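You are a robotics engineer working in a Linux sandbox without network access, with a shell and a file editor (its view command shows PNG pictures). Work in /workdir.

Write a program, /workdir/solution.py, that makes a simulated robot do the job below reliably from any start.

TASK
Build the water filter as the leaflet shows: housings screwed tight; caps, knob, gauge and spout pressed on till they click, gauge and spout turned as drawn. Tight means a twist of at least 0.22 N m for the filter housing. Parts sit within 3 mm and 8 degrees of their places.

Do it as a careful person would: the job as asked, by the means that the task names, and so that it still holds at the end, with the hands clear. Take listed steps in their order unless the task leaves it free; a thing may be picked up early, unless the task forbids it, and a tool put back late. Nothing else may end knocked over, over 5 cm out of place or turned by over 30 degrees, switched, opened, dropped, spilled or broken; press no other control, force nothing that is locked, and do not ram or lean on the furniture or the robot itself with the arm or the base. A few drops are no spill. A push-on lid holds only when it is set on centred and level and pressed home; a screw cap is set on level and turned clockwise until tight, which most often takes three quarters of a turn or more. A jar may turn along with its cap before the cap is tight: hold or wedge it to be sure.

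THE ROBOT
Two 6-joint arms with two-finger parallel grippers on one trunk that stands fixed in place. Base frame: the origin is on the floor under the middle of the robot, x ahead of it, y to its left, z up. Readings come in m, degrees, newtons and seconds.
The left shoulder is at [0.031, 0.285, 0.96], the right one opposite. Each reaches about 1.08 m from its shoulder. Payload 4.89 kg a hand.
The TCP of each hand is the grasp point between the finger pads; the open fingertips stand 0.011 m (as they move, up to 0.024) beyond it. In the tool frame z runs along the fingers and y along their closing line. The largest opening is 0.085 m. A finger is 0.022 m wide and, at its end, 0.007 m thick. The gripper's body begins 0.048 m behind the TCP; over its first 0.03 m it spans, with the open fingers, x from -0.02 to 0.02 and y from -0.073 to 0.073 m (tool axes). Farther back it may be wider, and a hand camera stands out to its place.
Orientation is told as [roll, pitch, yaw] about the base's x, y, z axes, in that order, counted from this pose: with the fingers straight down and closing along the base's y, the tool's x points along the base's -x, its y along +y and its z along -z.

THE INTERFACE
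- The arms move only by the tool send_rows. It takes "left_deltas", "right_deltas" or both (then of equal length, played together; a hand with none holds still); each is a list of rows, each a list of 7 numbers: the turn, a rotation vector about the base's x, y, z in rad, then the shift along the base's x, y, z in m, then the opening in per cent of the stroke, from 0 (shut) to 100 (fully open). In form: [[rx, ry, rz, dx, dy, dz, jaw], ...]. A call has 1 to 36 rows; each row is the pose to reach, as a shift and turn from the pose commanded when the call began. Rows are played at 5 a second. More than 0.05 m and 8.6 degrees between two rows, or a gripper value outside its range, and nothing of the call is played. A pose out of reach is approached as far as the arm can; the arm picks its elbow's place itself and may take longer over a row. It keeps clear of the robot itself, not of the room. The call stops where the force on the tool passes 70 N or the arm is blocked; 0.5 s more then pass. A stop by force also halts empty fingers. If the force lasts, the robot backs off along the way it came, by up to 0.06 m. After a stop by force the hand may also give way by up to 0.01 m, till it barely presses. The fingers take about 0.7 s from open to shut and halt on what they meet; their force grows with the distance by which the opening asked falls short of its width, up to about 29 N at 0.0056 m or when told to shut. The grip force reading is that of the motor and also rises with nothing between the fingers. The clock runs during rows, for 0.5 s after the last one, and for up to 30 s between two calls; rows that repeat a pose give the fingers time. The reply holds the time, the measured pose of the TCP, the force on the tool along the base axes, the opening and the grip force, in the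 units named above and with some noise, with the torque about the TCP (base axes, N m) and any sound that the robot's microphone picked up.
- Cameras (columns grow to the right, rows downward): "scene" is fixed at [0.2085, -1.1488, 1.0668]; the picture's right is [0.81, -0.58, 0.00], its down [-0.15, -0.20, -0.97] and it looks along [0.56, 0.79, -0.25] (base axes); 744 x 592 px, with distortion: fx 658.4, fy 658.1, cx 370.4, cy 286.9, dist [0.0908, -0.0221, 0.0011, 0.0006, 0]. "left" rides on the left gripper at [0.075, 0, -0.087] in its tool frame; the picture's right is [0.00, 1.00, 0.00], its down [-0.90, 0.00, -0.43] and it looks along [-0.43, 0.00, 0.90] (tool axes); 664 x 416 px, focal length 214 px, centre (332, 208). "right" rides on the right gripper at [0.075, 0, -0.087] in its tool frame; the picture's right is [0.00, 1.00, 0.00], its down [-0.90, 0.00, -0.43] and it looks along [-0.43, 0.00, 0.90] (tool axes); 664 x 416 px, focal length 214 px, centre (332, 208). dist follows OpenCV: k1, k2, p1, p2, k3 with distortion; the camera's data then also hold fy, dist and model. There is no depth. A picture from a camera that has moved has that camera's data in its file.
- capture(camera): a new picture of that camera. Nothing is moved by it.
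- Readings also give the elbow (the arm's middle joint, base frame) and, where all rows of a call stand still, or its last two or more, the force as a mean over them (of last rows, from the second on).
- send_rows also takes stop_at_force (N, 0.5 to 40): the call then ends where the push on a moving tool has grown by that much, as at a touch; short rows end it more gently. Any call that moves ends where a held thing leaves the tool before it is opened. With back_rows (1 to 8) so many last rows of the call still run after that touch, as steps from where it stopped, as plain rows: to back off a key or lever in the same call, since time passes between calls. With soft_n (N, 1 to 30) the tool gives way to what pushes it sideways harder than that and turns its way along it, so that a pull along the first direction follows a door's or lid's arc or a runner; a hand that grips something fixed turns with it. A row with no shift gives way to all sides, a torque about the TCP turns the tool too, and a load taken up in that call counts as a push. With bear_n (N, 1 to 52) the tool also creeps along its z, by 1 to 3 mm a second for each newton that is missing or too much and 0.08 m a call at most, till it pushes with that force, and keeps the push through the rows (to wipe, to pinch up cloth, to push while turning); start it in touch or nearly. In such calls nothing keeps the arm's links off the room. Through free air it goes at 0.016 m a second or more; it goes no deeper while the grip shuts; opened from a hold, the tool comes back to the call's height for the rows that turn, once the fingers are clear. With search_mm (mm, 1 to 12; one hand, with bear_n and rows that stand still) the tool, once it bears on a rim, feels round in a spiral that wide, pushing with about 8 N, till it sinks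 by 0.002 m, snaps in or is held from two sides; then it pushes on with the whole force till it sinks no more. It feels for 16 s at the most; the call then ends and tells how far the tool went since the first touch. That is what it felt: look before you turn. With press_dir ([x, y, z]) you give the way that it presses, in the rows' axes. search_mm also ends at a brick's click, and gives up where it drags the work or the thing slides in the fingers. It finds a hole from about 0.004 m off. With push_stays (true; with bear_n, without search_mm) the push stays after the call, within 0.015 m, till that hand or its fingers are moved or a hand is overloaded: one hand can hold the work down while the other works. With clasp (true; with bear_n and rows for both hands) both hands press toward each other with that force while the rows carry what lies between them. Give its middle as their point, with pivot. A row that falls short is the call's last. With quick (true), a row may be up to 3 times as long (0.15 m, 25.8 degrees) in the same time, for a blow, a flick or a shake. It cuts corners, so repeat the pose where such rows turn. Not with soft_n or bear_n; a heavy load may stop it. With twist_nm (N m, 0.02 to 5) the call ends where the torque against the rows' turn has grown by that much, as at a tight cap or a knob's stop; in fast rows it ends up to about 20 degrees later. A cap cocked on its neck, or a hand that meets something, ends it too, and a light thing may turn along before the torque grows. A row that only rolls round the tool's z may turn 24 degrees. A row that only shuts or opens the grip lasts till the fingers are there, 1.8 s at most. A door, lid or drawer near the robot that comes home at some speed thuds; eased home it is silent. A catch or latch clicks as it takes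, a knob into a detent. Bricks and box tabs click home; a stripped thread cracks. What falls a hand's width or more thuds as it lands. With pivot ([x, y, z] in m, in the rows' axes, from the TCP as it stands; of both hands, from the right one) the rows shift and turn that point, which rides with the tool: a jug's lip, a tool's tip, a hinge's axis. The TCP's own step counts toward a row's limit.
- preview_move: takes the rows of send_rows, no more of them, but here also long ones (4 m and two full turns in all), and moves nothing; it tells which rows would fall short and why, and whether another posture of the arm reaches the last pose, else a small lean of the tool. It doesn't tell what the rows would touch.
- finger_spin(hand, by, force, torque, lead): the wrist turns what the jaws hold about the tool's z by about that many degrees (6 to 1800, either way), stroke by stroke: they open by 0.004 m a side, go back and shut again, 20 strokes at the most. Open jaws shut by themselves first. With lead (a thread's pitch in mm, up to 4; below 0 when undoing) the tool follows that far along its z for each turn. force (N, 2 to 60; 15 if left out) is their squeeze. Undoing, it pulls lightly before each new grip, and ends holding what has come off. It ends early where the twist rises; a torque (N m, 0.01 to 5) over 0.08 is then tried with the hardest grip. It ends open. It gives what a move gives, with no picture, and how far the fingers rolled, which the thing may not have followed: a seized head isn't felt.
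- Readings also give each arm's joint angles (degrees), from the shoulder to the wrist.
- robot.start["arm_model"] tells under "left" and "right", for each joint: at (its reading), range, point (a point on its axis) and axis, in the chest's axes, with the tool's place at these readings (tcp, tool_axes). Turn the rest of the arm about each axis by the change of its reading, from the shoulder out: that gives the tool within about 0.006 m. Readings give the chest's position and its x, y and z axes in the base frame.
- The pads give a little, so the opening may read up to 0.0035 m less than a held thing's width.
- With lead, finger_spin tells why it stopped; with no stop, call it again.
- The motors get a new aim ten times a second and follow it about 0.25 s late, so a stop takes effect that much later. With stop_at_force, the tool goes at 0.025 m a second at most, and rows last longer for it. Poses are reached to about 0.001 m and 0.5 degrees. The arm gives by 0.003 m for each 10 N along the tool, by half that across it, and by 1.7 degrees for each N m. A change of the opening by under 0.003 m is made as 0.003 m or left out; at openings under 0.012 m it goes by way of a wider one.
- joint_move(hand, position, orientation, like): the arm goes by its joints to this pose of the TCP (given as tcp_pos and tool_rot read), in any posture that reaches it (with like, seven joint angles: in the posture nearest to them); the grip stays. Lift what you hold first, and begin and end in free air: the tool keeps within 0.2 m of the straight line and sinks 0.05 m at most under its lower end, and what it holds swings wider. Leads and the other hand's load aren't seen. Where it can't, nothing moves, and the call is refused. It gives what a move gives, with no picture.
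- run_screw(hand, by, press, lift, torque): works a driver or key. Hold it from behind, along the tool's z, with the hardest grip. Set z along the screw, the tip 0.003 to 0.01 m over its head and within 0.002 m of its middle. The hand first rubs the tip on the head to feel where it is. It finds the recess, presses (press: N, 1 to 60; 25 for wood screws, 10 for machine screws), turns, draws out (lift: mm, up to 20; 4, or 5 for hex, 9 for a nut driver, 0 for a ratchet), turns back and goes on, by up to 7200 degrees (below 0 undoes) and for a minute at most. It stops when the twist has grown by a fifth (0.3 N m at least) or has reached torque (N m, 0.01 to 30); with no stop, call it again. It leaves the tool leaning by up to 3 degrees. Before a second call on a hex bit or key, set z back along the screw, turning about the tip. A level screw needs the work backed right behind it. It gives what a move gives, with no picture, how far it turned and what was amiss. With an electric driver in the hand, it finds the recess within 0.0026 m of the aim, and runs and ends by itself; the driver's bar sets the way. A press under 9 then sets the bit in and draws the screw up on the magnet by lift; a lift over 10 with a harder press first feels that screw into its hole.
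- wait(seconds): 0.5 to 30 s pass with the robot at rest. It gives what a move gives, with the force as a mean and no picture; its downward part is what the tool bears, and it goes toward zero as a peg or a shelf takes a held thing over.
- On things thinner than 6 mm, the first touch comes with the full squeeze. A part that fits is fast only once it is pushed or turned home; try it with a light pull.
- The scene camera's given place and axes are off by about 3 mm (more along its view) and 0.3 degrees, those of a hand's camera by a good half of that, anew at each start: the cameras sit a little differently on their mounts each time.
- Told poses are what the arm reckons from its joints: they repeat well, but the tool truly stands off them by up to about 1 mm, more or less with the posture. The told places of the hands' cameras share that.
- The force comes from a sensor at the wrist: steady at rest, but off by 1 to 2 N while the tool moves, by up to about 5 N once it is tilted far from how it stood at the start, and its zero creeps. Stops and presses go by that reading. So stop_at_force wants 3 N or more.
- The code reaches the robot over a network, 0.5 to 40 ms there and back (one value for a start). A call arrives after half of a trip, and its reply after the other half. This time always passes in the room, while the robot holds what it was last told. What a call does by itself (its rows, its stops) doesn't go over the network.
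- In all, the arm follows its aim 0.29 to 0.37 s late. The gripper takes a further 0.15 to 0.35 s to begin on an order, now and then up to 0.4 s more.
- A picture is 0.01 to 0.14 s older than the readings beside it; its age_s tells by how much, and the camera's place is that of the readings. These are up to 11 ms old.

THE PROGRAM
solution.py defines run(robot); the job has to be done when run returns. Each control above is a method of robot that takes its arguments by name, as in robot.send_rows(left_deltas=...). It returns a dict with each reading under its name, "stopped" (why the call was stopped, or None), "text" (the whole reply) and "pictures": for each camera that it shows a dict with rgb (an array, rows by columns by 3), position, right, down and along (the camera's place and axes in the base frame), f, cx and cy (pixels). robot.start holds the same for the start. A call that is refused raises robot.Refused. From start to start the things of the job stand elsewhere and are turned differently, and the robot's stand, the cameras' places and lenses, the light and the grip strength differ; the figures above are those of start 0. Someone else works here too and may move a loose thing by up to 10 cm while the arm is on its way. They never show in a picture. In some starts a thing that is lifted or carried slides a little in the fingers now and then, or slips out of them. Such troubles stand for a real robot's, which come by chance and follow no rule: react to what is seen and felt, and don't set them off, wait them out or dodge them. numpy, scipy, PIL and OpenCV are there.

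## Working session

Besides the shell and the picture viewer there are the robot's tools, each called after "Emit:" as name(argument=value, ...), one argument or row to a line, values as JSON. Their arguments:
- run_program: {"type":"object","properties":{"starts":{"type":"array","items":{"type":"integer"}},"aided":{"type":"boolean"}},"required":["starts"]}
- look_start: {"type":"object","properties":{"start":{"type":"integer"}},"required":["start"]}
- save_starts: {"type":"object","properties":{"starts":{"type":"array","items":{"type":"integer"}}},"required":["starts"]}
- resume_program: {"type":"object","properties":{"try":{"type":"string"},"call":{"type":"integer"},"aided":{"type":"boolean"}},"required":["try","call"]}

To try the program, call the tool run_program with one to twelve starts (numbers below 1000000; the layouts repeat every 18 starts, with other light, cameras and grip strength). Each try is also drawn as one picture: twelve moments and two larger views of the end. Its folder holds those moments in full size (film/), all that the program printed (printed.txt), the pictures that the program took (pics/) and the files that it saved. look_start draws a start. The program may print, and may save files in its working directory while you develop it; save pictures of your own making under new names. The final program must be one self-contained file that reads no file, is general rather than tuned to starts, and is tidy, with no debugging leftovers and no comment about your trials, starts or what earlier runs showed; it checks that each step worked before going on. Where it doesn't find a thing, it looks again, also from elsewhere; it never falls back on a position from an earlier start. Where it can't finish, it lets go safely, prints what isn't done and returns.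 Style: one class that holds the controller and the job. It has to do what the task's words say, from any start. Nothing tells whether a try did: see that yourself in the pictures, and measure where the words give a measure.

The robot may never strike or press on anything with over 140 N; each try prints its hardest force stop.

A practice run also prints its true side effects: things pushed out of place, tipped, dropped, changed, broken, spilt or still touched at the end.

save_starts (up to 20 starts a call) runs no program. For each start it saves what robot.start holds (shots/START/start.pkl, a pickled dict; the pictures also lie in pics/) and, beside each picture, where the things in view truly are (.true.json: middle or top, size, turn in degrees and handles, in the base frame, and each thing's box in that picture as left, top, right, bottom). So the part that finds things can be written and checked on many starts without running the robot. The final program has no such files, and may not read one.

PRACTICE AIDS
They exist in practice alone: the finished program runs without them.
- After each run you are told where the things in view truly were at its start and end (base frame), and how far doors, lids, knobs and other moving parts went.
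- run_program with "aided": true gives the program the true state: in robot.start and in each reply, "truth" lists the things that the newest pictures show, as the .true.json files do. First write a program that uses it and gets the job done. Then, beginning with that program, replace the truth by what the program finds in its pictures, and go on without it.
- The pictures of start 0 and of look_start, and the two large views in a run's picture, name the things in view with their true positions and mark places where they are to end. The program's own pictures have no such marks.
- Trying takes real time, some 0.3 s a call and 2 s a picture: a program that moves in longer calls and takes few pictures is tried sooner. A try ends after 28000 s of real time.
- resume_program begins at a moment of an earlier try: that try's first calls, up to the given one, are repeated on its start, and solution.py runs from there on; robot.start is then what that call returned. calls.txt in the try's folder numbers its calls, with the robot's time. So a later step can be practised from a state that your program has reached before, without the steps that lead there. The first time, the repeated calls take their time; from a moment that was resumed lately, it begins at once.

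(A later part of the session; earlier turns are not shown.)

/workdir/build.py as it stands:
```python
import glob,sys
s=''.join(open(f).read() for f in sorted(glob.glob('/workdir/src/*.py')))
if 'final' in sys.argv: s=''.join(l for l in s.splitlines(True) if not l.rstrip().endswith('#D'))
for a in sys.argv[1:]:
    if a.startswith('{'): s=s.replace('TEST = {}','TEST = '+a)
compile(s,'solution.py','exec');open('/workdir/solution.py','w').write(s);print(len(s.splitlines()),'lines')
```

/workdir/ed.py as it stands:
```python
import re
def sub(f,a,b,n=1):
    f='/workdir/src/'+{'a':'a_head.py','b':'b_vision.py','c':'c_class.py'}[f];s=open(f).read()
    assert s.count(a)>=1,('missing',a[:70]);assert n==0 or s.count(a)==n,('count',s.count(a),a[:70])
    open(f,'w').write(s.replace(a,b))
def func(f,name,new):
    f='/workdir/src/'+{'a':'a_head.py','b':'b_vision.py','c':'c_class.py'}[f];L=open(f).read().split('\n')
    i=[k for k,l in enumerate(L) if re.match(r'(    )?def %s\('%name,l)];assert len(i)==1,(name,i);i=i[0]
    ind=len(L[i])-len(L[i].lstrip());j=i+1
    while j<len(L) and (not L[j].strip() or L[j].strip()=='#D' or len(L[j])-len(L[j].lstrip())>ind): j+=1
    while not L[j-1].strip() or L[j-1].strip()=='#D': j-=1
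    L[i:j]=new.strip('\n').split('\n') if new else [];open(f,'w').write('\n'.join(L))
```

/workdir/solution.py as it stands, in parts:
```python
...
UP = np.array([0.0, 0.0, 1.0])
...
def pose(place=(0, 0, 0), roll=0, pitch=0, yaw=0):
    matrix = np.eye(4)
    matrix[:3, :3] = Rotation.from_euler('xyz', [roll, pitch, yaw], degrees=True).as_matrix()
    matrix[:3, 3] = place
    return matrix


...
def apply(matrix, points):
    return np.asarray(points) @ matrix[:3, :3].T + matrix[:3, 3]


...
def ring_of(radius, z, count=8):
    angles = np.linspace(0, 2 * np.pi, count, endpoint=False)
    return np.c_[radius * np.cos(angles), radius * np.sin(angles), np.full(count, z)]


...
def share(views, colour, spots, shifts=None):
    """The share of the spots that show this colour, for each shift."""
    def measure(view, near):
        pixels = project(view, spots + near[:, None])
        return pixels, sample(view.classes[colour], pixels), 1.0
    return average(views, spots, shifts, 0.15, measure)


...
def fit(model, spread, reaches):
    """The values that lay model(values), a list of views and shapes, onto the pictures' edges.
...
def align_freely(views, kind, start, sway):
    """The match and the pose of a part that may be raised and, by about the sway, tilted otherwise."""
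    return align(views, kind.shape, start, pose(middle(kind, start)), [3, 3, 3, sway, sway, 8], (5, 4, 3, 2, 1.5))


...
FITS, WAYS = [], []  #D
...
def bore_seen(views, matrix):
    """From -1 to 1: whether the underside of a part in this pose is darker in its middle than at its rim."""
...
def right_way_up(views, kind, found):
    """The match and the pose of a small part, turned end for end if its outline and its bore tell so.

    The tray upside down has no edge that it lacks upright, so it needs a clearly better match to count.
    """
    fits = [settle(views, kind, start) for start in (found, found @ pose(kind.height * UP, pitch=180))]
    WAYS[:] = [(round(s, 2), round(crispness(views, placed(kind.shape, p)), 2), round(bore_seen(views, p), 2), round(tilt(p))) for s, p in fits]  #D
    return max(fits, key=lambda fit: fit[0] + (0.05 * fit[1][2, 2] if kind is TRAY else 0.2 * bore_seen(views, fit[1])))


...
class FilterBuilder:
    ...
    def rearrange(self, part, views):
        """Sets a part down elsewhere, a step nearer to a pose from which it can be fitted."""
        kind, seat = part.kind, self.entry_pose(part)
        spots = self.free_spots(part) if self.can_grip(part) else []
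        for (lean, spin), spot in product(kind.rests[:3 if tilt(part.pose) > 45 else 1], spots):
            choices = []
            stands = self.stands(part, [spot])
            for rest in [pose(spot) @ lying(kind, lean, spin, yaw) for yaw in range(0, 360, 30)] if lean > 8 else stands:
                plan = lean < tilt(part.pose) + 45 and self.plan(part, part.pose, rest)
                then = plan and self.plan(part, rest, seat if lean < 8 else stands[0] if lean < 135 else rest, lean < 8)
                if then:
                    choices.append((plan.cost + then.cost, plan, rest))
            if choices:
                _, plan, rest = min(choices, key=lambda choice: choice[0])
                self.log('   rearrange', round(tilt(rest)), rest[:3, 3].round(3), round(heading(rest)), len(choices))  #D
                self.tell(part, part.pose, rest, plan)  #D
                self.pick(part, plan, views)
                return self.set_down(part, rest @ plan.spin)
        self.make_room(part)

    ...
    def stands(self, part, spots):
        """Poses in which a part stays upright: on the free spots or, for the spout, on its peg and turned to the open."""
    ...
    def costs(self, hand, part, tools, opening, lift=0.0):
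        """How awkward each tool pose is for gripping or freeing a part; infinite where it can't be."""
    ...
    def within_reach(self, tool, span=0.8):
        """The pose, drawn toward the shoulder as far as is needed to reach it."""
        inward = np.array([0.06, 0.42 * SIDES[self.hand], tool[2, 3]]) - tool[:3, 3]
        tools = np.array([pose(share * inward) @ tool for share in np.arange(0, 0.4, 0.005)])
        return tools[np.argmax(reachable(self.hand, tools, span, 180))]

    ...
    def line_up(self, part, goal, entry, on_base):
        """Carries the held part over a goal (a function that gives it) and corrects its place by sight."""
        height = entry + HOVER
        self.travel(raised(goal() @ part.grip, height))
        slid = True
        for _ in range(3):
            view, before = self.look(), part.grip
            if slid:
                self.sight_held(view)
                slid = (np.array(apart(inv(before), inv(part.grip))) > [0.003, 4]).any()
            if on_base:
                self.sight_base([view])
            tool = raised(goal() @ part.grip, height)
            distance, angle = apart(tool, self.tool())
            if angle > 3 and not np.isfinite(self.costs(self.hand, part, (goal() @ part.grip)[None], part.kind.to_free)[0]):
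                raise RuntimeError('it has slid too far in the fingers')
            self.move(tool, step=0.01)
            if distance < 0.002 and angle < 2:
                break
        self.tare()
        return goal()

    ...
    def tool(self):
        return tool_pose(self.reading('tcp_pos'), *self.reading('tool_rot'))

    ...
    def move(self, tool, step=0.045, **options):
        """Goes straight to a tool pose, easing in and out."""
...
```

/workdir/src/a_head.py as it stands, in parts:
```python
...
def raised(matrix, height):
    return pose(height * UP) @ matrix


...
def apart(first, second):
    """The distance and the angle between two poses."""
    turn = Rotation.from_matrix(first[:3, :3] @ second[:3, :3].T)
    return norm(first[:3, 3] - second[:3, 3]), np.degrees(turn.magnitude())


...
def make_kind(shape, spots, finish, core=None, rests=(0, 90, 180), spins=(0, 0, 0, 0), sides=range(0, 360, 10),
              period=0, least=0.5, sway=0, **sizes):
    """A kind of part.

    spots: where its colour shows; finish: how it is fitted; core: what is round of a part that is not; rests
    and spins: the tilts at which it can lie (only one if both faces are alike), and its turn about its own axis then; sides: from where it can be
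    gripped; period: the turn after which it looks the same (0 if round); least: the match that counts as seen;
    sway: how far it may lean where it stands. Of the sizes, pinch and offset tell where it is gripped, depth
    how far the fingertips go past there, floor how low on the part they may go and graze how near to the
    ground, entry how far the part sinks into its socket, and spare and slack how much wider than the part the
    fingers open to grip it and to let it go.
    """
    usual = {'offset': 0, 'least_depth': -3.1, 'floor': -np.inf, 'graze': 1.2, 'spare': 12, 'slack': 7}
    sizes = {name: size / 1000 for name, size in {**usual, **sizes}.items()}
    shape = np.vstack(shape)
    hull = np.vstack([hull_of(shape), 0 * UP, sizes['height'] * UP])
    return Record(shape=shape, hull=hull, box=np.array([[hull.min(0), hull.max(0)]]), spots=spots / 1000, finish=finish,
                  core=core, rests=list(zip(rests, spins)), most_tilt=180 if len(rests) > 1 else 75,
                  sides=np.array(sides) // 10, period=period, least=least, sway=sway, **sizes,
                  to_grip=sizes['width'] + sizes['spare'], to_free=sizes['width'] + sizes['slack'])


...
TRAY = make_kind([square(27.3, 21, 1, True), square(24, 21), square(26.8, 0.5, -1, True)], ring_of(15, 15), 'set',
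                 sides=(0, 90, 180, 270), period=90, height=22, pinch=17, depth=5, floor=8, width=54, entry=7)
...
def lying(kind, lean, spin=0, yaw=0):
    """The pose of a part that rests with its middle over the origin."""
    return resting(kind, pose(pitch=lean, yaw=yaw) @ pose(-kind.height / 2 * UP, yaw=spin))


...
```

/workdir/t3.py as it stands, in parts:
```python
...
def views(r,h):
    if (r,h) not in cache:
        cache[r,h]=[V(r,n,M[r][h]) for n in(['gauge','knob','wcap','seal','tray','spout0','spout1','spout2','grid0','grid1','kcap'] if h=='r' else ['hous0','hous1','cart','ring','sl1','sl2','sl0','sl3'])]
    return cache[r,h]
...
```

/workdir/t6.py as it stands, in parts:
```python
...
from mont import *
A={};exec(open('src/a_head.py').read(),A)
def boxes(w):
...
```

Emit:
run_program(
  starts=[2,23,20,41,38,1016],
  aided=true,
)

```text
start 2: the program ran to its end; ended at 246 s after 125 calls; force stops 0; side effects: none; picture: runs/027_start2/film.png
truly, at the start (base frame, m): water filter base middle [0.864, -0.106, 0.736], turned -92.0 degrees; seal ring middle [0.758, -0.526, 0.728], turned 0.0 degrees; sediment cartridge middle [0.815, 0.257, 0.764], turned 179.0 degrees; centring ring middle [0.748, 0.344, 0.724], turned 179.0 degrees; seal ring middle [0.758, -0.44, 0.728], turned 0.0 degrees; carbon cartridge middle [0.814, 0.171, 0.764], turned 179.0 degrees; centring ring middle [0.747, 0.258, 0.724], turned 179.0 degrees; seal ring middle [0.758, -0.354, 0.728], turned 0.0 degrees; mineral cartridge middle [0.816, 0.343, 0.764], turned 179.0 degrees; centring ring middle [0.746, 0.172, 0.724], turned 179.0 degrees; drip tray middle [0.902, -0.45, 0.73], turned 0.0 degrees; drip grid middle [0.847, -0.564,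 0.736], turned -94.0 degrees; filter housing middle [0.896, 0.342, 0.771], turned 179.0 degrees; drain cap middle [0.83, -0.445, 0.727], turned 0.0 degrees; filter housing middle [0.895, 0.256, 0.771], turned 179.0 degrees; drain cap middle [0.791, -0.628, 0.719], turned 172.0 degrees
truly, at the end (base frame, m): water filter base middle [0.864, -0.106, 0.736], turned -92.0 degrees; seal ring middle [0.891, -0.13, 0.74], turned -91.0 degrees; sediment cartridge middle [0.815, 0.257, 0.764], turned 179.0 degrees; centring ring middle [0.748, 0.344, 0.724], turned 179.0 degrees; seal ring middle [0.894, -0.05, 0.74], turned -37.0 degrees; carbon cartridge middle [0.814, 0.171, 0.764], turned 179.0 degrees; centring ring middle [0.747, 0.258, 0.724], turned 179.0 degrees; seal ring middle [0.898, 0.032, 0.74], turned -58.0 degrees; mineral cartridge middle [0.816, 0.343, 0.764], turned 179.0 degrees; centring ring middle [0.746, 0.172, 0.724], turned 179.0 degrees; drip tray middle [0.902, -0.45, 0.73], turned 0.0 degrees; drip grid middle [0.847, -0.564, 0.736], turned -94.0 degrees; filter housing middle [0.896, 0.342, 0.771], turned 179.0 degrees; drain cap middle [0.83, -0.445, 0.727], turned 0.0 degrees; filter housing middle [0.895, 0.256, 0.771], turned 179.0 degrees; drain cap middle [0.791, -0.628, 0.719], turned 172.0 degrees
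Not done: sediment cartridge, carbon cartridge, mineral cartridge, centring ring 1, centring ring 2, centring ring 3, housing 1, housing 2, housing 3, white cap, black cap, blue cap, gauge, knob, drip tray, drip grid, spout.

start 23: the program ran to its end; ended at 198 s after 107 calls; force stops 0; side effects: none; picture: runs/027_start23/film.png
truly, at the start (base frame, m): water filter base middle [0.706, -0.098, 0.736], turned -86.0 degrees; seal ring middle [0.608, -0.526, 0.728], turned 0.0 degrees; sediment cartridge middle [0.668, 0.24, 0.764], turned 180.0 degrees; centring ring middle [0.6, 0.326, 0.724], turned 180.0 degrees; seal ring middle [0.608, -0.44, 0.728], turned 0.0 degrees; carbon cartridge middle [0.668, 0.154, 0.764], turned 180.0 degrees; centring ring middle [0.6, 0.24, 0.724], turned 180.0 degrees; seal ring middle [0.608, -0.354, 0.728], turned 0.0 degrees; mineral cartridge middle [0.668, 0.326, 0.764], turned 180.0 degrees; centring ring middle [0.6, 0.154, 0.724], turned 180.0 degrees; drip tray middle [0.752, -0.45, 0.73], turned 0.0 degrees; drip grid middle [0.665, -0.594, 0.727], turned 92.0 degrees; filter housing middle [0.748, 0.326, 0.771], turned 180.0 degrees; drain cap middle [0.68, -0.445, 0.727], turned 0.0 degrees; filter housing middle [0.748, 0.24, 0.771], turned 180.0 degrees; drain cap middle [0.696, -0.507, 0.727], turned 71.0 degrees
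truly, at the end (base frame, m): water filter base middle [0.706, -0.098, 0.736], turned -86.0 degrees; seal ring middle [0.735, -0.12, 0.74], turned -97.0 degrees; sediment cartridge middle [0.668, 0.24, 0.764], turned 180.0 degrees; seal ring middle [0.73, -0.039, 0.74], turned -92.0 degrees; carbon cartridge middle [0.668, 0.154, 0.764], turned 180.0 degrees; centring ring middle [0.6, 0.24, 0.724], turned 180.0 degrees; seal ring middle [0.726, 0.044, 0.74], turned -95.0 degrees; mineral cartridge middle [0.668, 0.326, 0.764], turned 180.0 degrees; centring ring middle [0.6, 0.154, 0.724], turned 180.0 degrees; drip tray middle [0.752, -0.45, 0.73], turned 0.0 degrees; drip grid middle [0.665, -0.594, 0.727], turned 92.0 degrees; filter housing middle [0.748, 0.326, 0.771], turned 180.0 degrees; drain cap middle [0.68, -0.445, 0.727], turned 0.0 degrees; filter housing middle [0.748, 0.24, 0.771], turned 180.0 degrees; drain cap middle [0.696, -0.507, 0.727], turned 71.0 degrees; filter housing middle [0.748, 0.154, 0.771], turned 180.0 degrees
Not done: sediment cartridge, carbon cartridge, mineral cartridge, centring ring 1, centring ring 2, centring ring 3, housing 1, housing 2, housing 3, white cap, black cap, blue cap, gauge, knob, drip tray, drip grid, spout.

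start 20: the program ran to its end; ended at 220 s after 109 calls; force stops 0; side effects: none; picture: runs/027_start20/film.png
truly, at the start (base frame, m): water filter base middle [0.864, -0.106, 0.736], turned -92.0 degrees; seal ring middle [0.758, -0.526, 0.728], turned 0.0 degrees; sediment cartridge middle [0.815, 0.257, 0.764], turned 179.0 degrees; centring ring middle [0.748, 0.344, 0.724], turned 179.0 degrees; seal ring middle [0.758, -0.44, 0.728], turned 0.0 degrees; carbon cartridge middle [0.814, 0.171, 0.764], turned 179.0 degrees; centring ring middle [0.747, 0.258, 0.724], turned 179.0 degrees; seal ring middle [0.758, -0.354, 0.728], turned 0.0 degrees; mineral cartridge middle [0.816, 0.343, 0.764], turned 179.0 degrees; centring ring middle [0.746, 0.172, 0.724], turned 179.0 degrees; drip tray middle [0.902, -0.45, 0.73], turned 0.0 degrees; drip grid middle [0.847, -0.564, 0.736], turned -94.0 degrees; filter housing middle [0.896, 0.342, 0.771], turned 179.0 degrees; drain cap middle [0.83, -0.445, 0.727], turned 0.0 degrees; filter housing middle [0.895, 0.256, 0.771], turned 179.0 degrees; drain cap middle [0.791, -0.628, 0.719], turned 172.0 degrees
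truly, at the end (base frame, m): water filter base middle [0.864, -0.106, 0.736], turned -92.0 degrees; seal ring middle [0.891, -0.131, 0.74], turned -96.0 degrees; sediment cartridge middle [0.815, 0.257, 0.764], turned 179.0 degrees; centring ring middle [0.748, 0.344, 0.724], turned 179.0 degrees; seal ring middle [0.894, -0.05, 0.74], turned -44.0 degrees; carbon cartridge middle [0.814, 0.171, 0.764], turned 179.0 degrees; centring ring middle [0.747, 0.258, 0.724], turned 179.0 degrees; seal ring middle [0.897, 0.032, 0.74], turned 129.0 degrees; mineral cartridge middle [0.816, 0.343, 0.764], turned 179.0 degrees; centring ring middle [0.746, 0.172, 0.724], turned 179.0 degrees; drip tray middle [0.902, -0.45, 0.73], turned 0.0 degrees; drip grid middle [0.847, -0.564, 0.736], turned -94.0 degrees; filter housing middle [0.896, 0.342, 0.771], turned 179.0 degrees; drain cap middle [0.83, -0.445, 0.727], turned 0.0 degrees; filter housing middle [0.895, 0.256, 0.771], turned 179.0 degrees; drain cap middle [0.791, -0.628, 0.719], turned 172.0 degrees
Not done: sediment cartridge, carbon cartridge, mineral cartridge, centring ring 1, centring ring 2, centring ring 3, housing 1, housing 2, housing 3, white cap, black cap, blue cap, gauge, knob, drip tray, drip grid, spout.

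start 41: the program ran to its end; ended at 218 s after 122 calls; force stops 0; side effects: none; picture: runs/027_start41/film.png
truly, at the start (base frame, m): water filter base middle [0.706, -0.098, 0.736], turned -86.0 degrees; seal ring middle [0.608, -0.526, 0.728], turned 0.0 degrees; sediment cartridge middle [0.668, 0.24, 0.764], turned 180.0 degrees; centring ring middle [0.6, 0.326, 0.724], turned 180.0 degrees; seal ring middle [0.608, -0.44, 0.728], turned 0.0 degrees; carbon cartridge middle [0.668, 0.154, 0.764], turned 180.0 degrees; centring ring middle [0.6, 0.24, 0.724], turned 180.0 degrees; seal ring middle [0.608, -0.354, 0.728], turned 0.0 degrees; mineral cartridge middle [0.668, 0.326, 0.764], turned 180.0 degrees; centring ring middle [0.6, 0.154, 0.724], turned 180.0 degrees; drip tray middle [0.752, -0.45, 0.73], turned 0.0 degrees; drip grid middle [0.665, -0.594, 0.727], turned 92.0 degrees; filter housing middle [0.748, 0.326, 0.771], turned 180.0 degrees; drain cap middle [0.68, -0.445, 0.727], turned 0.0 degrees; filter housing middle [0.748, 0.24, 0.771], turned 180.0 degrees; drain cap middle [0.696, -0.507, 0.727], turned 71.0 degrees
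truly, at the end (base frame, m): water filter base middle [0.706, -0.098, 0.736], turned -86.0 degrees; seal ring middle [0.735, -0.12, 0.74], turned -94.0 degrees; sediment cartridge middle [0.668, 0.24, 0.764], turned 180.0 degrees; centring ring middle [0.6, 0.326, 0.724], turned 180.0 degrees; seal ring middle [0.731, -0.038, 0.74], turned -91.0 degrees; carbon cartridge middle [0.668, 0.154, 0.764], turned 180.0 degrees; centring ring middle [0.6, 0.24, 0.724], turned 180.0 degrees; seal ring middle [0.726, 0.044, 0.74], turned -93.0 degrees; mineral cartridge middle [0.668, 0.326, 0.764], turned 180.0 degrees; centring ring middle [0.6, 0.154, 0.724], turned 180.0 degrees; drip tray middle [0.752, -0.45, 0.73], turned 0.0 degrees; drip grid middle [0.665, -0.594, 0.727], turned 92.0 degrees; filter housing middle [0.748, 0.326, 0.771], turned 180.0 degrees; drain cap middle [0.68, -0.445, 0.727], turned 0.0 degrees; filter housing middle [0.748, 0.24, 0.771], turned 180.0 degrees; drain cap middle [0.696, -0.507, 0.727], turned 71.0 degrees
Not done: sediment cartridge, carbon cartridge, mineral cartridge, centring ring 1, centring ring 2, centring ring 3, housing 1, housing 2, housing 3, white cap, black cap, blue cap, gauge, knob, drip tray, drip grid, spout.

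start 38: the program ran to its end; ended at 254 s after 131 calls; force stops 0; side effects: none; picture: runs/027_start38/film.png
truly, at the start (base frame, m): water filter base middle [0.864, -0.106, 0.736], turned -92.0 degrees; seal ring middle [0.758, -0.526, 0.728], turned 0.0 degrees; sediment cartridge middle [0.815, 0.257, 0.764], turned 179.0 degrees; centring ring middle [0.748, 0.344, 0.724], turned 179.0 degrees; seal ring middle [0.758, -0.44, 0.728], turned 0.0 degrees; carbon cartridge middle [0.814, 0.171, 0.764], turned 179.0 degrees; centring ring middle [0.747, 0.258, 0.724], turned 179.0 degrees; seal ring middle [0.758, -0.354, 0.728], turned 0.0 degrees; mineral cartridge middle [0.816, 0.343, 0.764], turned 179.0 degrees; centring ring middle [0.746, 0.172, 0.724], turned 179.0 degrees; drip tray middle [0.902, -0.45, 0.73], turned 0.0 degrees; drip grid middle [0.847, -0.564, 0.736], turned -94.0 degrees; filter housing middle [0.896, 0.342, 0.771], turned 179.0 degrees; drain cap middle [0.83, -0.445, 0.727], turned 0.0 degrees; filter housing middle [0.895, 0.256, 0.771], turned 179.0 degrees; drain cap middle [0.791, -0.628, 0.719], turned 172.0 degrees
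truly, at the end (base frame, m): water filter base middle [0.864, -0.106, 0.736], turned -92.0 degrees; seal ring middle [0.891, -0.132, 0.74], turned -91.0 degrees; sediment cartridge middle [0.815, 0.257, 0.764], turned 179.0 degrees; centring ring middle [0.748, 0.344, 0.724], turned 179.0 degrees; seal ring middle [0.894, -0.049, 0.74], turned -43.0 degrees; carbon cartridge middle [0.814, 0.171, 0.764], turned 179.0 degrees; centring ring middle [0.747, 0.258, 0.724], turned 179.0 degrees; seal ring middle [0.898, 0.032, 0.74], turned 128.0 degrees; centring ring middle [0.746, 0.172, 0.724], turned 179.0 degrees; drip tray middle [0.902, -0.45, 0.73], turned 0.0 degrees; drip grid middle [0.847, -0.564, 0.736], turned -94.0 degrees; filter housing middle [0.896, 0.342, 0.771], turned 179.0 degrees; drain cap middle [0.83, -0.445, 0.727], turned 0.0 degrees; filter housing middle [0.895, 0.256, 0.771], turned 179.0 degrees; drain cap middle [0.791, -0.628, 0.719], turned 172.0 degrees; filter housing middle [0.894, 0.17, 0.771], turned 179.0 degrees
Not done: sediment cartridge, carbon cartridge, mineral cartridge, centring ring 1, centring ring 2, centring ring 3, housing 1, housing 2, housing 3, white cap, black cap, blue cap, gauge, knob, drip tray, drip grid, spout.

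start 1016: the program ran to its end; ended at 216 s after 118 calls; force stops 0; side effects: none; picture: runs/027_start1016/film.png
truly, at the start (base frame, m): water filter base middle [0.682, -0.106, 0.736], turned -95.0 degrees; seal ring middle [0.601, -0.525, 0.728], turned 1.0 degrees; sediment cartridge middle [0.661, 0.263, 0.764], turned -174.0 degrees; centring ring middle [0.585, 0.341, 0.724], turned -174.0 degrees; seal ring middle [0.6, -0.439, 0.728], turned 1.0 degrees; carbon cartridge middle [0.671, 0.177, 0.764], turned -174.0 degrees; centring ring middle [0.594, 0.256, 0.724], turned -174.0 degrees; seal ring middle [0.599, -0.353, 0.728], turned 1.0 degrees; mineral cartridge middle [0.652, 0.348, 0.764], turned -174.0 degrees; centring ring middle [0.603, 0.17, 0.724], turned -174.0 degrees; drip tray middle [0.744, -0.448, 0.73], turned 1.0 degrees; drip grid middle [0.736, -0.62, 0.727], turned 116.0 degrees; filter housing middle [0.732, 0.357, 0.771], turned -174.0 degrees; drain cap middle [0.672, -0.443, 0.727], turned 1.0 degrees; filter housing middle [0.741, 0.272, 0.771], turned -174.0 degrees; drain cap middle [0.617, -0.603, 0.719], turned -108.0 degrees
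truly, at the end (base frame, m): water filter base middle [0.682, -0.106, 0.736], turned -95.0 degrees; seal ring middle [0.707, -0.132, 0.74], turned 93.0 degrees; sediment cartridge middle [0.661, 0.263, 0.764], turned -174.0 degrees; centring ring middle [0.585, 0.341, 0.724], turned -174.0 degrees; seal ring middle [0.716, -0.051, 0.74], turned -85.0 degrees; carbon cartridge middle [0.671, 0.177, 0.764], turned -174.0 degrees; centring ring middle [0.594, 0.256, 0.724], turned -174.0 degrees; seal ring middle [0.722, 0.032, 0.74], turned 89.0 degrees; mineral cartridge middle [0.652, 0.348, 0.764], turned -174.0 degrees; centring ring middle [0.603, 0.17, 0.724], turned -174.0 degrees; drip tray middle [0.744, -0.448, 0.73], turned 1.0 degrees; drip grid middle [0.736, -0.62, 0.727], turned 116.0 degrees; filter housing middle [0.732, 0.357, 0.771], turned -174.0 degrees; drain cap middle [0.672, -0.443, 0.727], turned 1.0 degrees; filter housing middle [0.741, 0.272, 0.771], turned -174.0 degrees; drain cap middle [0.617, -0.603, 0.719], turned -108.0 degrees
Not done: sediment cartridge, carbon cartridge, mineral cartridge, centring ring 1, centring ring 2, centring ring 3, housing 1, housing 2, housing 3, white cap, black cap, blue cap, gauge, knob, drip tray, drip grid, spout.
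```

```bash
cd /workdir; for s in 2 23 20 41 38 1016; do echo "--- $s"; grep -h "hangs 1\|hangs 3\|push\|SETBACK\|MISAIM" runs/027_start$s/log.txt | sed 's/  */ /g' | cut -c1-100; done
```

```text
--- 2
 93.6 17 MISAIM -0.56 0.83
 99.6 18 hangs 1 240 [0.42, 0.79] True [(19, 749)]
 109.8 18 hangs 3 250 [0.44, 0.82] True [(19, 749)]
 112.5 18 push right cost 5.5 lean 16 turn -0
 114.7 18 pushed down 10.1 [-0.5 -0.1 1.5]
 116.8 18 pushed down 0.4 [ 1.8 -1.2 2.5]
 118.5 18 hangs 1 270 [0.24, 0.65] True [(17, 748)]
 127.7 19 hangs 3 270 [0.39, 0.8] True [(17, 748)]
 139.6 19 push left cost 6.1 lean 12 turn 0
 141.8 19 pushed down 9.0 [ 0.4 0.4 -0.1]
 143.7 19 pushed down 0.2 [ 0.1 -0.3 -0.1]
 145.4 19 hangs 1 None [0.51, 0.51] True [(0, 740)]
 170.7 20 MISAIM 0.97 -0.23
 176.9 20 hangs 1 80 [0.28, 0.64] True [(15, 748)]
 187.5 20 hangs 3 30 [0.23, 0.64] True [(15, 748)]
 189.6 21 push right cost 3.6 lean 4 turn 0
 191.8 21 pushed down 9.2 [-1.1 0.3 0.2]
 193.7 21 pushed down 5.4 [-4.1 0.8 9.7]
 195.4 21 hangs 1 60 [0.24, 0.56] True [(15, 748)]
 203.2 21 hangs 3 70 [0.23, 0.6] True [(15, 748)]
 206.0 22 push right cost 3.9 lean 4 turn 0
 208.2 22 pushed down 9.2 [-0.6 -0.6 1.1]
 210.1 22 pushed down 0.1 [-0.2 -0.6 0. ]
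 211.8 22 hangs 1 None [0.46, 0.48] True [(0, 740)]
 233.0 23 MISAIM -0.54 -0.84
 239.1 23 hangs 1 None [0.59, 0.58] True [(0, 740)]
--- 23
 91.0 17 MISAIM -0.34 0.94
 97.1 17 hangs 1 None [0.59, 0.62] True [(0, 740)]
 122.2 18 MISAIM 0.96 0.29
 128.3 18 hangs 1 60 [0.2, 0.59] False [(21, 750)]
 137.1 18 hangs 3 60 [0.19, 0.51] True [(21, 750)]
 140.1 19 push right cost 3.4 lean 0 turn 0
 142.4 19 pushed down 8.9 [0.9 0. 0.9]
 144.3 19 pushed down -0.2 [ 0.5 -0.3 -0.1]
 146.0 20 hangs 1 None [0.48, 0.48] True [(0, 740)]
 167.5 20 MISAIM -0.87 0.5
 173.7 20 hangs 1 210 [0.58, 0.84] True [(19, 749)]
 182.4 21 hangs 3 240 [0.51, 0.84] True [(19, 749)]
 185.5 22 push right cost 3.4 lean 0 turn 0
 187.8 22 pushed down 8.7 [-0.9 0.7 0.7]
 189.6 22 pushed down -0.3 [-0.3 0.6 0.7]
 191.3 22 hangs 1 None [0.51, 0.51] True [(0, 740)]
--- 20
 97.7 17 MISAIM -0.55 -0.83
 103.8 17 hangs 1 340 [0.34, 0.71] True [(18, 749)]
 114.2 17 hangs 3 0 [0.32, 0.71] True [(18, 749)]
 127.3 18 push left cost 4.5 lean 4 turn 0
 130.5 18 pushed down 8.7 [-0.2 -0.2 -0.3]
 133.4 18 pushed down 0.7 [-0.2 -0.5 -0.8]
 135.1 18 hangs 1 None [0.51, 0.48] True [(0, 740)]
 160.5 19 MISAIM 0.94 -0.35
 166.8 19 hangs 1 110 [0.31, 0.68] True [(19, 749)]
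 177.4 19 hangs 3 40 [0.24, 0.64] True [(19, 749)]
 179.3 20 push right cost 3.7 lean 4 turn 0
 181.6 20 pushed down 9.5 [0.2 0.4 0. ]
 183.5 20 pushed down -0.6 [0.3 0.7 0.5]
 185.2 20 hangs 1 None [0.48, 0.51] True [(0, 740)]
 206.4 21 MISAIM -0.15 -0.99
 212.7 21 hangs 1 None [0.61, 0.59] True [(0, 740)]
--- 41
 91.4 15 MISAIM 0.35 -0.94
 97.8 16 hangs 1 240 [0.58, 0.84] True [(15, 748)]
 107.0 16 hangs 3 250 [0.58, 0.87] True [(15, 748)]
 110.5 17 push right cost 3.5 lean 0 turn -0
 112.8 17 pushed down 9.4 [ 0. 0.3 -0.3]
 115.3 17 pushed down 1.4 [ 2.7 -0.6 3. ]
 117.0 17 hangs 1 None [0.53, 0.65] True [(13, 747)]
 139.9 18 MISAIM -0.72 -0.69
 146.2 18 hangs 1 None [0.59, 0.63] True [(0, 740)]
 171.7 19 MISAIM 0.39 0.92
 177.8 19 hangs 1 170 [0.64, 0.84] True [(19, 749)]
 186.6 19 hangs 3 220 [0.49, 0.84] True [(19, 749)]
 189.0 20 push right cost 3.2 lean 0 turn -0
 191.3 20 pushed down 9.2 [0.2 1. 0.9]
 193.2 20 pushed down 3.2 [-1.3 -2.7 9. ]
 194.9 20 hangs 1 180 [0.31, 0.6] True [(16, 748)]
 203.1 21 hangs 3 210 [0.38, 0.75] True [(16, 748)]
 205.7 22 push right cost 3.2 lean 0 turn -0
 208.2 22 pushed down 8.5 [ 0.1 -0.1 0. ]
 210.1 22 pushed down -0.1 [-0.2 -0.1 -0.3]
 211.8 22 hangs 1 None [0.51, 0.51] True [(0, 740)]
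--- 38
 94.5 16 MISAIM -0.92 -0.39
 100.3 16 hangs 1 260 [0.54, 0.78] True [(22, 750)]
 110.4 16 hangs 3 270 [0.52, 0.78] True [(22, 750)]
 122.1 16 push left cost 6.1 lean 12 turn 0
 124.3 16 pushed down 9.3 [-0.6 0.1 0.3]
 126.1 16 pushed down 0.3 [0.3 0.3 1.4]
 127.7 16 hangs 1 220 [0.27, 0.43] True [(19, 749)]
 139.2 17 hangs 3 290 [0.59, 0.87] True [(19, 749)]
 145.0 17 push left cost 4.5 lean 8 turn 0
 147.2 17 pushed down 10.1 [0.4 0.2 3.4]
 149.3 17 pushed down -1.5 [-0.1 0.1 1.2]
 150.9 17 hangs 1 None [0.48, 0.48] True [(0, 740)]
 176.6 18 MISAIM 0.34 0.94
 182.3 18 hangs 1 190 [0.23, 0.7] True [(18, 749)]
 192.8 19 hangs 3 190 [0.26, 0.71] True [(18, 749)]
 195.6 19 push right cost 3.5 lean 4 turn 0
 197.8 19 pushed down 9.5 [ 0.2 -0.6 1. ]
 199.6 19 pushed down 8.8 [ 0.2 -0.4 2.5]
 201.3 19 hangs 1 90 [0.24, 0.58] True [(15, 749)]
 207.9 19 hangs 3 110 [0.22, 0.61] True [(15, 749)]
 214.2 20 push right cost 5.0 lean 4 turn -10
 216.4 20 pushed down 8.9 [ 0.5 -0.2 0.1]
 218.2 20 pushed down -0.4 [ 0.2 -0.6 0.2]
 219.8 20 hangs 1 None [0.48, 0.51] True [(0, 740)]
 240.8 21 MISAIM -0.42 0.91
 246.7 21 hangs 1 None [0.57, 0.68] True [(0, 740)]
--- 1016
 91.6 16 MISAIM 0.28 0.96
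 98.2 16 hangs 1 210 [0.45, 0.85] False [(17, 749)]
 107.2 17 hangs 3 210 [0.4, 0.82] True [(17, 749)]
 110.0 18 push right cost 3.1 lean 0 turn 0
 112.2 18 pushed down 13.1 [ 0.2 -1. 6.6]
 114.1 18 pushed down 10.9 [-2.5 1.6 6.5]
 115.8 18 hangs 1 80 [0.31, 0.58] True [(15, 748)]
 123.2 18 hangs 3 120 [0.27, 0.61] True [(15, 748)]
 129.3 19 push right cost 3.4 lean 0 turn 0
 131.5 19 pushed down 8.5 [0.2 0.1 0.3]
 133.4 19 pushed down -0.3 [0. 0.4 0.6]
 135.0 19 hangs 1 None [0.51, 0.51] True [(0, 740)]
 155.6 20 MISAIM 0.03 1.0
 161.6 20 hangs 1 None [0.59, 0.59] True [(0, 740)]
 186.2 21 MISAIM 0.14 0.99
 192.2 21 hangs 1 210 [0.58, 0.85] True [(17, 749)]
 201.2 21 hangs 3 230 [0.49, 0.87] True [(17, 749)]
 203.8 22 push right cost 3.2 lean 0 turn 0
 206.0 22 pushed down 8.7 [-0.1 0.6 -0.1]
 207.9 22 pushed down -0.6 [0.4 0. 0. ]
 209.6 22 hangs 1 None [0.51, 0.51] True [(0, 740)]
```

```bash
cd /workdir && cat > p.py <<'EOF'
from ed import *
func('b','low_side','''
def low_side(views, seat):
    """The yaw of a seal's low side, if its red lies aslant on the neck rather than flat round it.

    A single view is taken to tell so on less evidence, since it only leads to more views.
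    """
    yaws, spots = range(0, 360, 10), ring_of(0.025, 0.0025, 36)
    flat = share(views, 'red', apply(seat, spots))[0]
    aslant = [share(views, 'red', apply(seat @ pose(0.007 * UP, pitch=15, yaw=yaw), spots))[0] for yaw in yaws]
    WAYS[:] = [float(round(flat, 2)), float(round(max(aslant), 2))]  #D
    return yaws[np.argmax(aslant)] if max(aslant) > flat + (0.16 if len(views) > 1 else 0.07) else None
''')
EOF
python3 p.py && python3 build.py final && awk 'length>120{print FILENAME": "FNR": "length": "$0}' solution.py; python3 -m pyflakes solution.py 2>&1 | head; cat dry.py | head -80
```

```text
1652 lines
solution.py: 225: 146:     and spins: the tilts at which it can lie (only one if both faces are alike), and its turn about its own axis then; sides: from where it can be
solution.py: 571: 121:             found = align_freely(views, kind, pose(shifts[scores[index].argmax()]) @ starts[index], 1 if usual else 6)[1]
solution.py: 669: 121:     scores = sum(np.array([(seen - seen.mean()) @ np.roll(drawn, turn) for turn in range(360)]) for seen, drawn in pairs)
solution.py: 946: 121:             for rest in [pose(spot) @ lying(kind, lean, spin, yaw) for yaw in range(0, 360, 30)] if lean > 8 else stands:
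solution.py: 983: 122:         """Poses in which a part stays upright: on the free spots or, for the spout, on its peg and turned to the open."""
solution.py: 1467: 125:         if score < (0.52 if aslant else kind.least + margin) or share(views, part.colour, apply(found, kind.spots))[0] < 0.4:
solution.py: 1534: 124:             if angle > 3 and not np.isfinite(self.costs(self.hand, part, (goal() @ part.grip)[None], part.kind.to_free)[0]):
python3.13: No module named pyflakes
from H import *
class Fake:
    class Refused(Exception): pass
    def __init__(s):
        s.T={'left':tool_pose([.53,.18,1.02]),'right':tool_pose([.5,-.25,1.06])};s.w={'left':.085,'right':.085};s.t=0;s.n=0;s.turn=0;s.tq=0;s.start=s.rep()
    def rep(s,stopped=None,heard=None):
        d=dict(time=s.t,stopped=stopped,heard=heard,text='')
        for h,T in s.T.items():
            d.update({h+'_tcp_pos':T[:3,3].copy(),h+'_tool_rot':Rotation.from_matrix(T[:3,:3]*[-1,1,-1]).as_euler('xyz',degrees=True),h+'_force':[0,0,0],h+'_wrist_torque':[0,0,s.tq],h+'_gripper_width':s.w[h]})
        return d
    def send_rows(s,**k):
        h='left' if 'left_deltas' in k else 'right';R=np.array(k[h+'_deltas']);assert 1<=len(R)<=36;T0=s.T[h];prev=T0;st=None
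        for r in R:
            T=T0.copy();T[:3,:3]=Rotation.from_rotvec(r[:3]).as_matrix()@T0[:3,:3];T[:3,3]+=r[3:6];d,a=apart(T,prev);assert d<.0499 and a<8.59,(d,a);prev=T;s.t+=.2
            assert reachable(h,T,.817,170),('unreach',h,T[:3,3])
            if 'twist_nm' in k:
                s.turn+=5
                if s.turn>1085: st='twist';s.turn=-1;break
        if s.turn==-1 and len(R)==1: s.tq+=.1
        if R[0,6]>0 and s.tq>0: s.tq=0;s.turn=0
        if 'stop_at_force' in k and R[0,6]==0: prev=raised(prev,.01 if k['stop_at_force']==3.5 and s.part.kind is not GRID else .004)
        s.T[h]=prev;s.t+=.5;s.n+=1;s.w[h]=R[-1,6]/100*.085 or s.part.kind.width
        return s.rep(st,'snap' if k.get('bear_n',0)>15 else None)
def dry(r,verbose=False,mod=None):
    F=Fake();B=FilterBuilder(F);L=[];B.log=lambda *a:L.append(' '.join(map(str,a)))
    B.base,B.tops,P=ld(r+'/found.pkl');B.shift_base(B.base)
    for p,T in zip(B.parts,P): p.pose=p.home=T
    B.homes=[T[:2,3] for T in P]+[B.base[:2,3]];B.back=max(x for x,_ in B.homes)+.065
    import H;H.match=getattr(H,'match0',H.match);B.find_rails([V(r,'sr%d'%k,'r') for k in range(5)])
    if mod: mod(B)
    v=V(r,'cr0');B.look=lambda:v;B.truth=None;os.chdir('/workdir/tmpd')
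    import H
    H.fit0=getattr(H,'fit0',H.fit);H.match0=getattr(H,'match0',H.match)
    H.fit=lambda model,spread,reaches:(model(np.zeros(len(spread))),np.zeros(len(spread)))[1]
    H.match=lambda views,shape,shifts=None:np.full(1 if shifts is None else len(shifts),.7)
    H.share=lambda views,c,s,shifts=None:np.ones(1)
    H.settle=lambda views,kind,guess:(.7,guess);H.read_dial=lambda v,g:g;H.right_way_up=lambda v,k,f:(.7,f)
    H.scan=lambda views,shape,starts,shifts,cost=0:starts[len(starts)//2]
    def ident(views,kind,c,l): return F.part.pose
    H.identify=ident
    H.print=lambda *a:None;B.park();out=[];t0=time.time()
    for p in B.parts:
        F.part=p;L.clear()
        try: B.install(p)
        except RuntimeError as e: out.append('FAIL %s %s %s'%(p.name,e,L[-3:]));p.pose=B.base@p.seat;p.state='done';B.held=None;continue
        pl=[l for l in L if 'plan' in l or 'SETB' in l or 'rearr' in l];ns=sum('stroke' in l for l in L)
        if verbose: print(p.name,*pl,ns or '',sep=' |')
        last=pl[-1].split()
        out.append('%s%s'%(last[1][0].upper(),last[5])+('*%d'%len(pl) if len(pl)>1 else '')+('/%d'%ns if ns else '')+('!%s(%s,%s)'%(last[3],last[-2],last[-1]) if float(last[3])>3.5 else ''))
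    print(r[-7:],'%.0fs %d calls cpu %.0f:'%(F.t,F.n,time.time()-t0),' '.join(out),flush=True)
if __name__=='__main__':
    for r in RUNS[int(sys.argv[1])::int(sys.argv[2])]: dry(r,len(sys.argv)>3)
```

```bash
cd /workdir && cat > p.py <<'EOF'
from ed import *
s=open('src/a_head.py').read()
i=s.index("    spots: where its colour shows;");j=s.index('    """\n    usual')
s=s[:i]+'''    spots: where its colour shows. finish: how it is fitted. core: what is round of a part that is not.
    rests, spins: the tilts at which it can lie (only one if both faces are alike) and its turn about its own axis.
    sides: from where it can be gripped. period: the turn after which it looks the same (0 if it is round).
    least: the match that counts as seen. sway: how far it may lean where it stands.
    Of the sizes, pinch and offset tell where it is gripped, depth and least_depth how far the fingertips go past
    there, floor how low on the part they may go and graze how near to the ground, entry how far the part sinks
    into its socket, and spare and slack how much wider than the part the fingers open to grip it and to let it go.
'''+s[j:]
open('src/a_head.py','w').write(s)
sub('b','''            found = align_freely(views, kind, pose(shifts[scores[index].argmax()]) @ starts[index], 1 if usual else 6)[1]
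''','''            start = pose(shifts[scores[index].argmax()]) @ starts[index]
            found = align_freely(views, kind, start, 1 if usual else 6)[1]
''')
sub('b','''    scores = sum(np.array([(seen - seen.mean()) @ np.roll(drawn, turn) for turn in range(360)]) for seen, drawn in pairs)
    return gauge @ pose(yaw=scores.argmax())''','''    scores = [sum((seen - seen.mean()) @ np.roll(drawn, turn) for seen, drawn in pairs) for turn in range(360)]
    return gauge @ pose(yaw=np.argmax(scores))''')
sub('b','''    return max(fits, key=lambda fit: fit[0] + (0.05 * fit[1][2, 2] if kind is TRAY else 0.2 * bore_seen(views, fit[1])))''',
'''    hints = [0.05 * matrix[2, 2] if kind is TRAY else 0.2 * bore_seen(views, matrix) for _, matrix in fits]
    return fits[np.argmax([score + hint for (score, _), hint in zip(fits, hints)])]''')
sub('c','''            stands = self.stands(part, [spot])
            for rest in [pose(spot) @ lying(kind, lean, spin, yaw) for yaw in range(0, 360, 30)] if lean > 8 else stands:
''','''            stands = self.stands(part, [spot])
            leaning = [pose(spot) @ lying(kind, lean, spin, yaw) for yaw in range(0, 360, 30)]
            for rest in leaning if lean > 8 else stands:
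''')
sub('c','''"""Poses in which a part stays upright: on the free spots or, for the spout, on its peg and turned to the open."""''','''"""Poses in which a part stays upright: on the spots or, for the spout, on its peg and turned to the open."""''')
sub('c','''        if score < (0.52 if aslant else kind.least + margin) or share(views, part.colour, apply(found, kind.spots))[0] < 0.4:
''','''        least = 0.52 if aslant else kind.least + margin
        if score < least or share(views, part.colour, apply(found, kind.spots))[0] < 0.4:
''')
sub('c','''            tool = raised(goal() @ part.grip, height)
            distance, angle = apart(tool, self.tool())
            if angle > 3 and not np.isfinite(self.costs(self.hand, part, (goal() @ part.grip)[None], part.kind.to_free)[0]):
                raise RuntimeError('it has slid too far in the fingers')
            self.move(tool, step=0.01)
''','''            tool = goal() @ part.grip
            distance, angle = apart(raised(tool, height), self.tool())
            if angle > 3 and self.costs(self.hand, part, tool[None], part.kind.to_free)[0] == np.inf:
                raise RuntimeError('it has slid too far in the fingers')
            self.move(raised(tool, height), step=0.01)
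''')
sub('c','''pose(share * inward) @ tool for share in np.arange''','''pose(portion * inward) @ tool for portion in np.arange''')
EOF
python3 p.py && python3 build.py final && awk 'length>120{print FILENAME": "FNR": "length": "$0}' solution.py
cat > unused.py <<'EOF'
import ast,re,collections
s=open('solution.py').read();T=ast.parse(s)
names=collections.Counter(re.findall(r'[A-Za-z_]\w*',s))
for n in ast.walk(T):
    if isinstance(n,(ast.FunctionDef,ast.ClassDef)) and names[n.name]<2: print('unused def',n.name)
    if isinstance(n,ast.FunctionDef):
        st={x.id for x in ast.walk(n) if isinstance(x,ast.Name) and isinstance(x.ctx,ast.Store)}|{a.arg for a in n.args.args}
        ld={x.id for x in ast.walk(n) if isinstance(x,ast.Name) and isinstance(x.ctx,ast.Load)}
        for u in st-ld-{'_','self'}: print('unused in',n.name,u)
for n in T.body:
    for x in ast.walk(n) if isinstance(n,ast.Assign) else []:
        if isinstance(x,ast.Name) and isinstance(x.ctx,ast.Store) and names[x.id]<2: print('unused const',x.id)
import builtins
top={x.id for n in T.body for x in ast.walk(n) if isinstance(n,ast.Assign) and isinstance(x,ast.Name)}|{n.name for n in T.body if hasattr(n,'name')}|{'np','cv2','inv','norm','Rotation','product','Record'}|set(dir(builtins))
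for n in ast.walk(T):
    if isinstance(n,ast.FunctionDef) and n.col_offset<=4:
        loc={x.id for x in ast.walk(n) if isinstance(x,ast.Name) and isinstance(x.ctx,ast.Store)}|{x.arg for x in ast.walk(n) if isinstance(x,ast.arg)}|{x.name for x in ast.walk(n) if isinstance(x,(ast.FunctionDef,ast.ExceptHandler))}
        for x in ast.walk(n):
            if isinstance(x,ast.Name) and x.id not in loc|top: print('undefined?',n.name,x.id)
at={x.attr for x in ast.walk(T) if isinstance(x,ast.Attribute) and isinstance(x.value,ast.Name) and x.value.id=='self'}
df={n.name for n in ast.walk(T) if isinstance(n,ast.FunctionDef)}|{x.attr for x in ast.walk(T) if isinstance(x,ast.Attribute) and isinstance(x.ctx,ast.Store)}
print(at-df)
EOF
python3 unused.py; grep -n "^$" solution.py | awk -F: '{if($1==p+1&&p==q+1)print "triple blank",$1; q=p;p=$1}'; grep -n "TEST\|self.log\|#D\|truth" solution.py; sed -i 's/H.identify=ident/H.identify=ident;H.low_side=lambda v,s:None/' dry.py; (timeout 500 python3 dry.py 0 6 & timeout 500 python3 dry.py 2 6; wait) 2>&1 | cut -c1-260
```

```text
1656 lines
unused def __init__
undefined? measure shape
undefined? measure spots
undefined? measure colour
undefined? model shape
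undefined? model start
undefined? model frame
undefined? model views
undefined? measure shape
undefined? measure shape
set()
_start1 860s 385 calls cpu 16: R0!5.0(4,5) R0!5.0(4,5) R0!5.0(4,5) L0 L0 L0 L0 L0 L0 L0/7 L0/7 R0/7 R5 R5 R5 R15!4.5(16,4) R5 R20!6.1(9,4) R0 R0
_start3 882s 403 calls cpu 16: R0!5.3(3,5) R0!5.3(3,5) R0!5.3(3,5) L0 L0 L0 L0 L0 L0 L0/7 L0/7 L5/7 R5 R5 R5 R15!4.5(15,4) R5 R20!5.9(9,4) R0 R0
start15 880s 389 calls cpu 16: R0!5.0(4,5) R0!5.0(4,5) R0!5.0(4,5) L0 L0 L10 L0 L0 R0 L0/7 L0/7 R0/7 R5 R5 R5 R15!4.5(15,4) R5 R20!6.0(9,4) R0 R0
_start7 877s 395 calls cpu 19: L0!5.6(4,5) R0!5.1(4,5) R0!5.1(4,5) L0 L0 L0 L0 L0 L0 L0/7 L0/7 L0/7 R5 R5 R5 R15!4.5(16,4) R5 R20!6.2(9,4) R0 R0
```

```bash
cd /workdir && rm -rf src_028 && cp -r src src_028 && cp solution.py final_028.py
```

```text
(no output)
```

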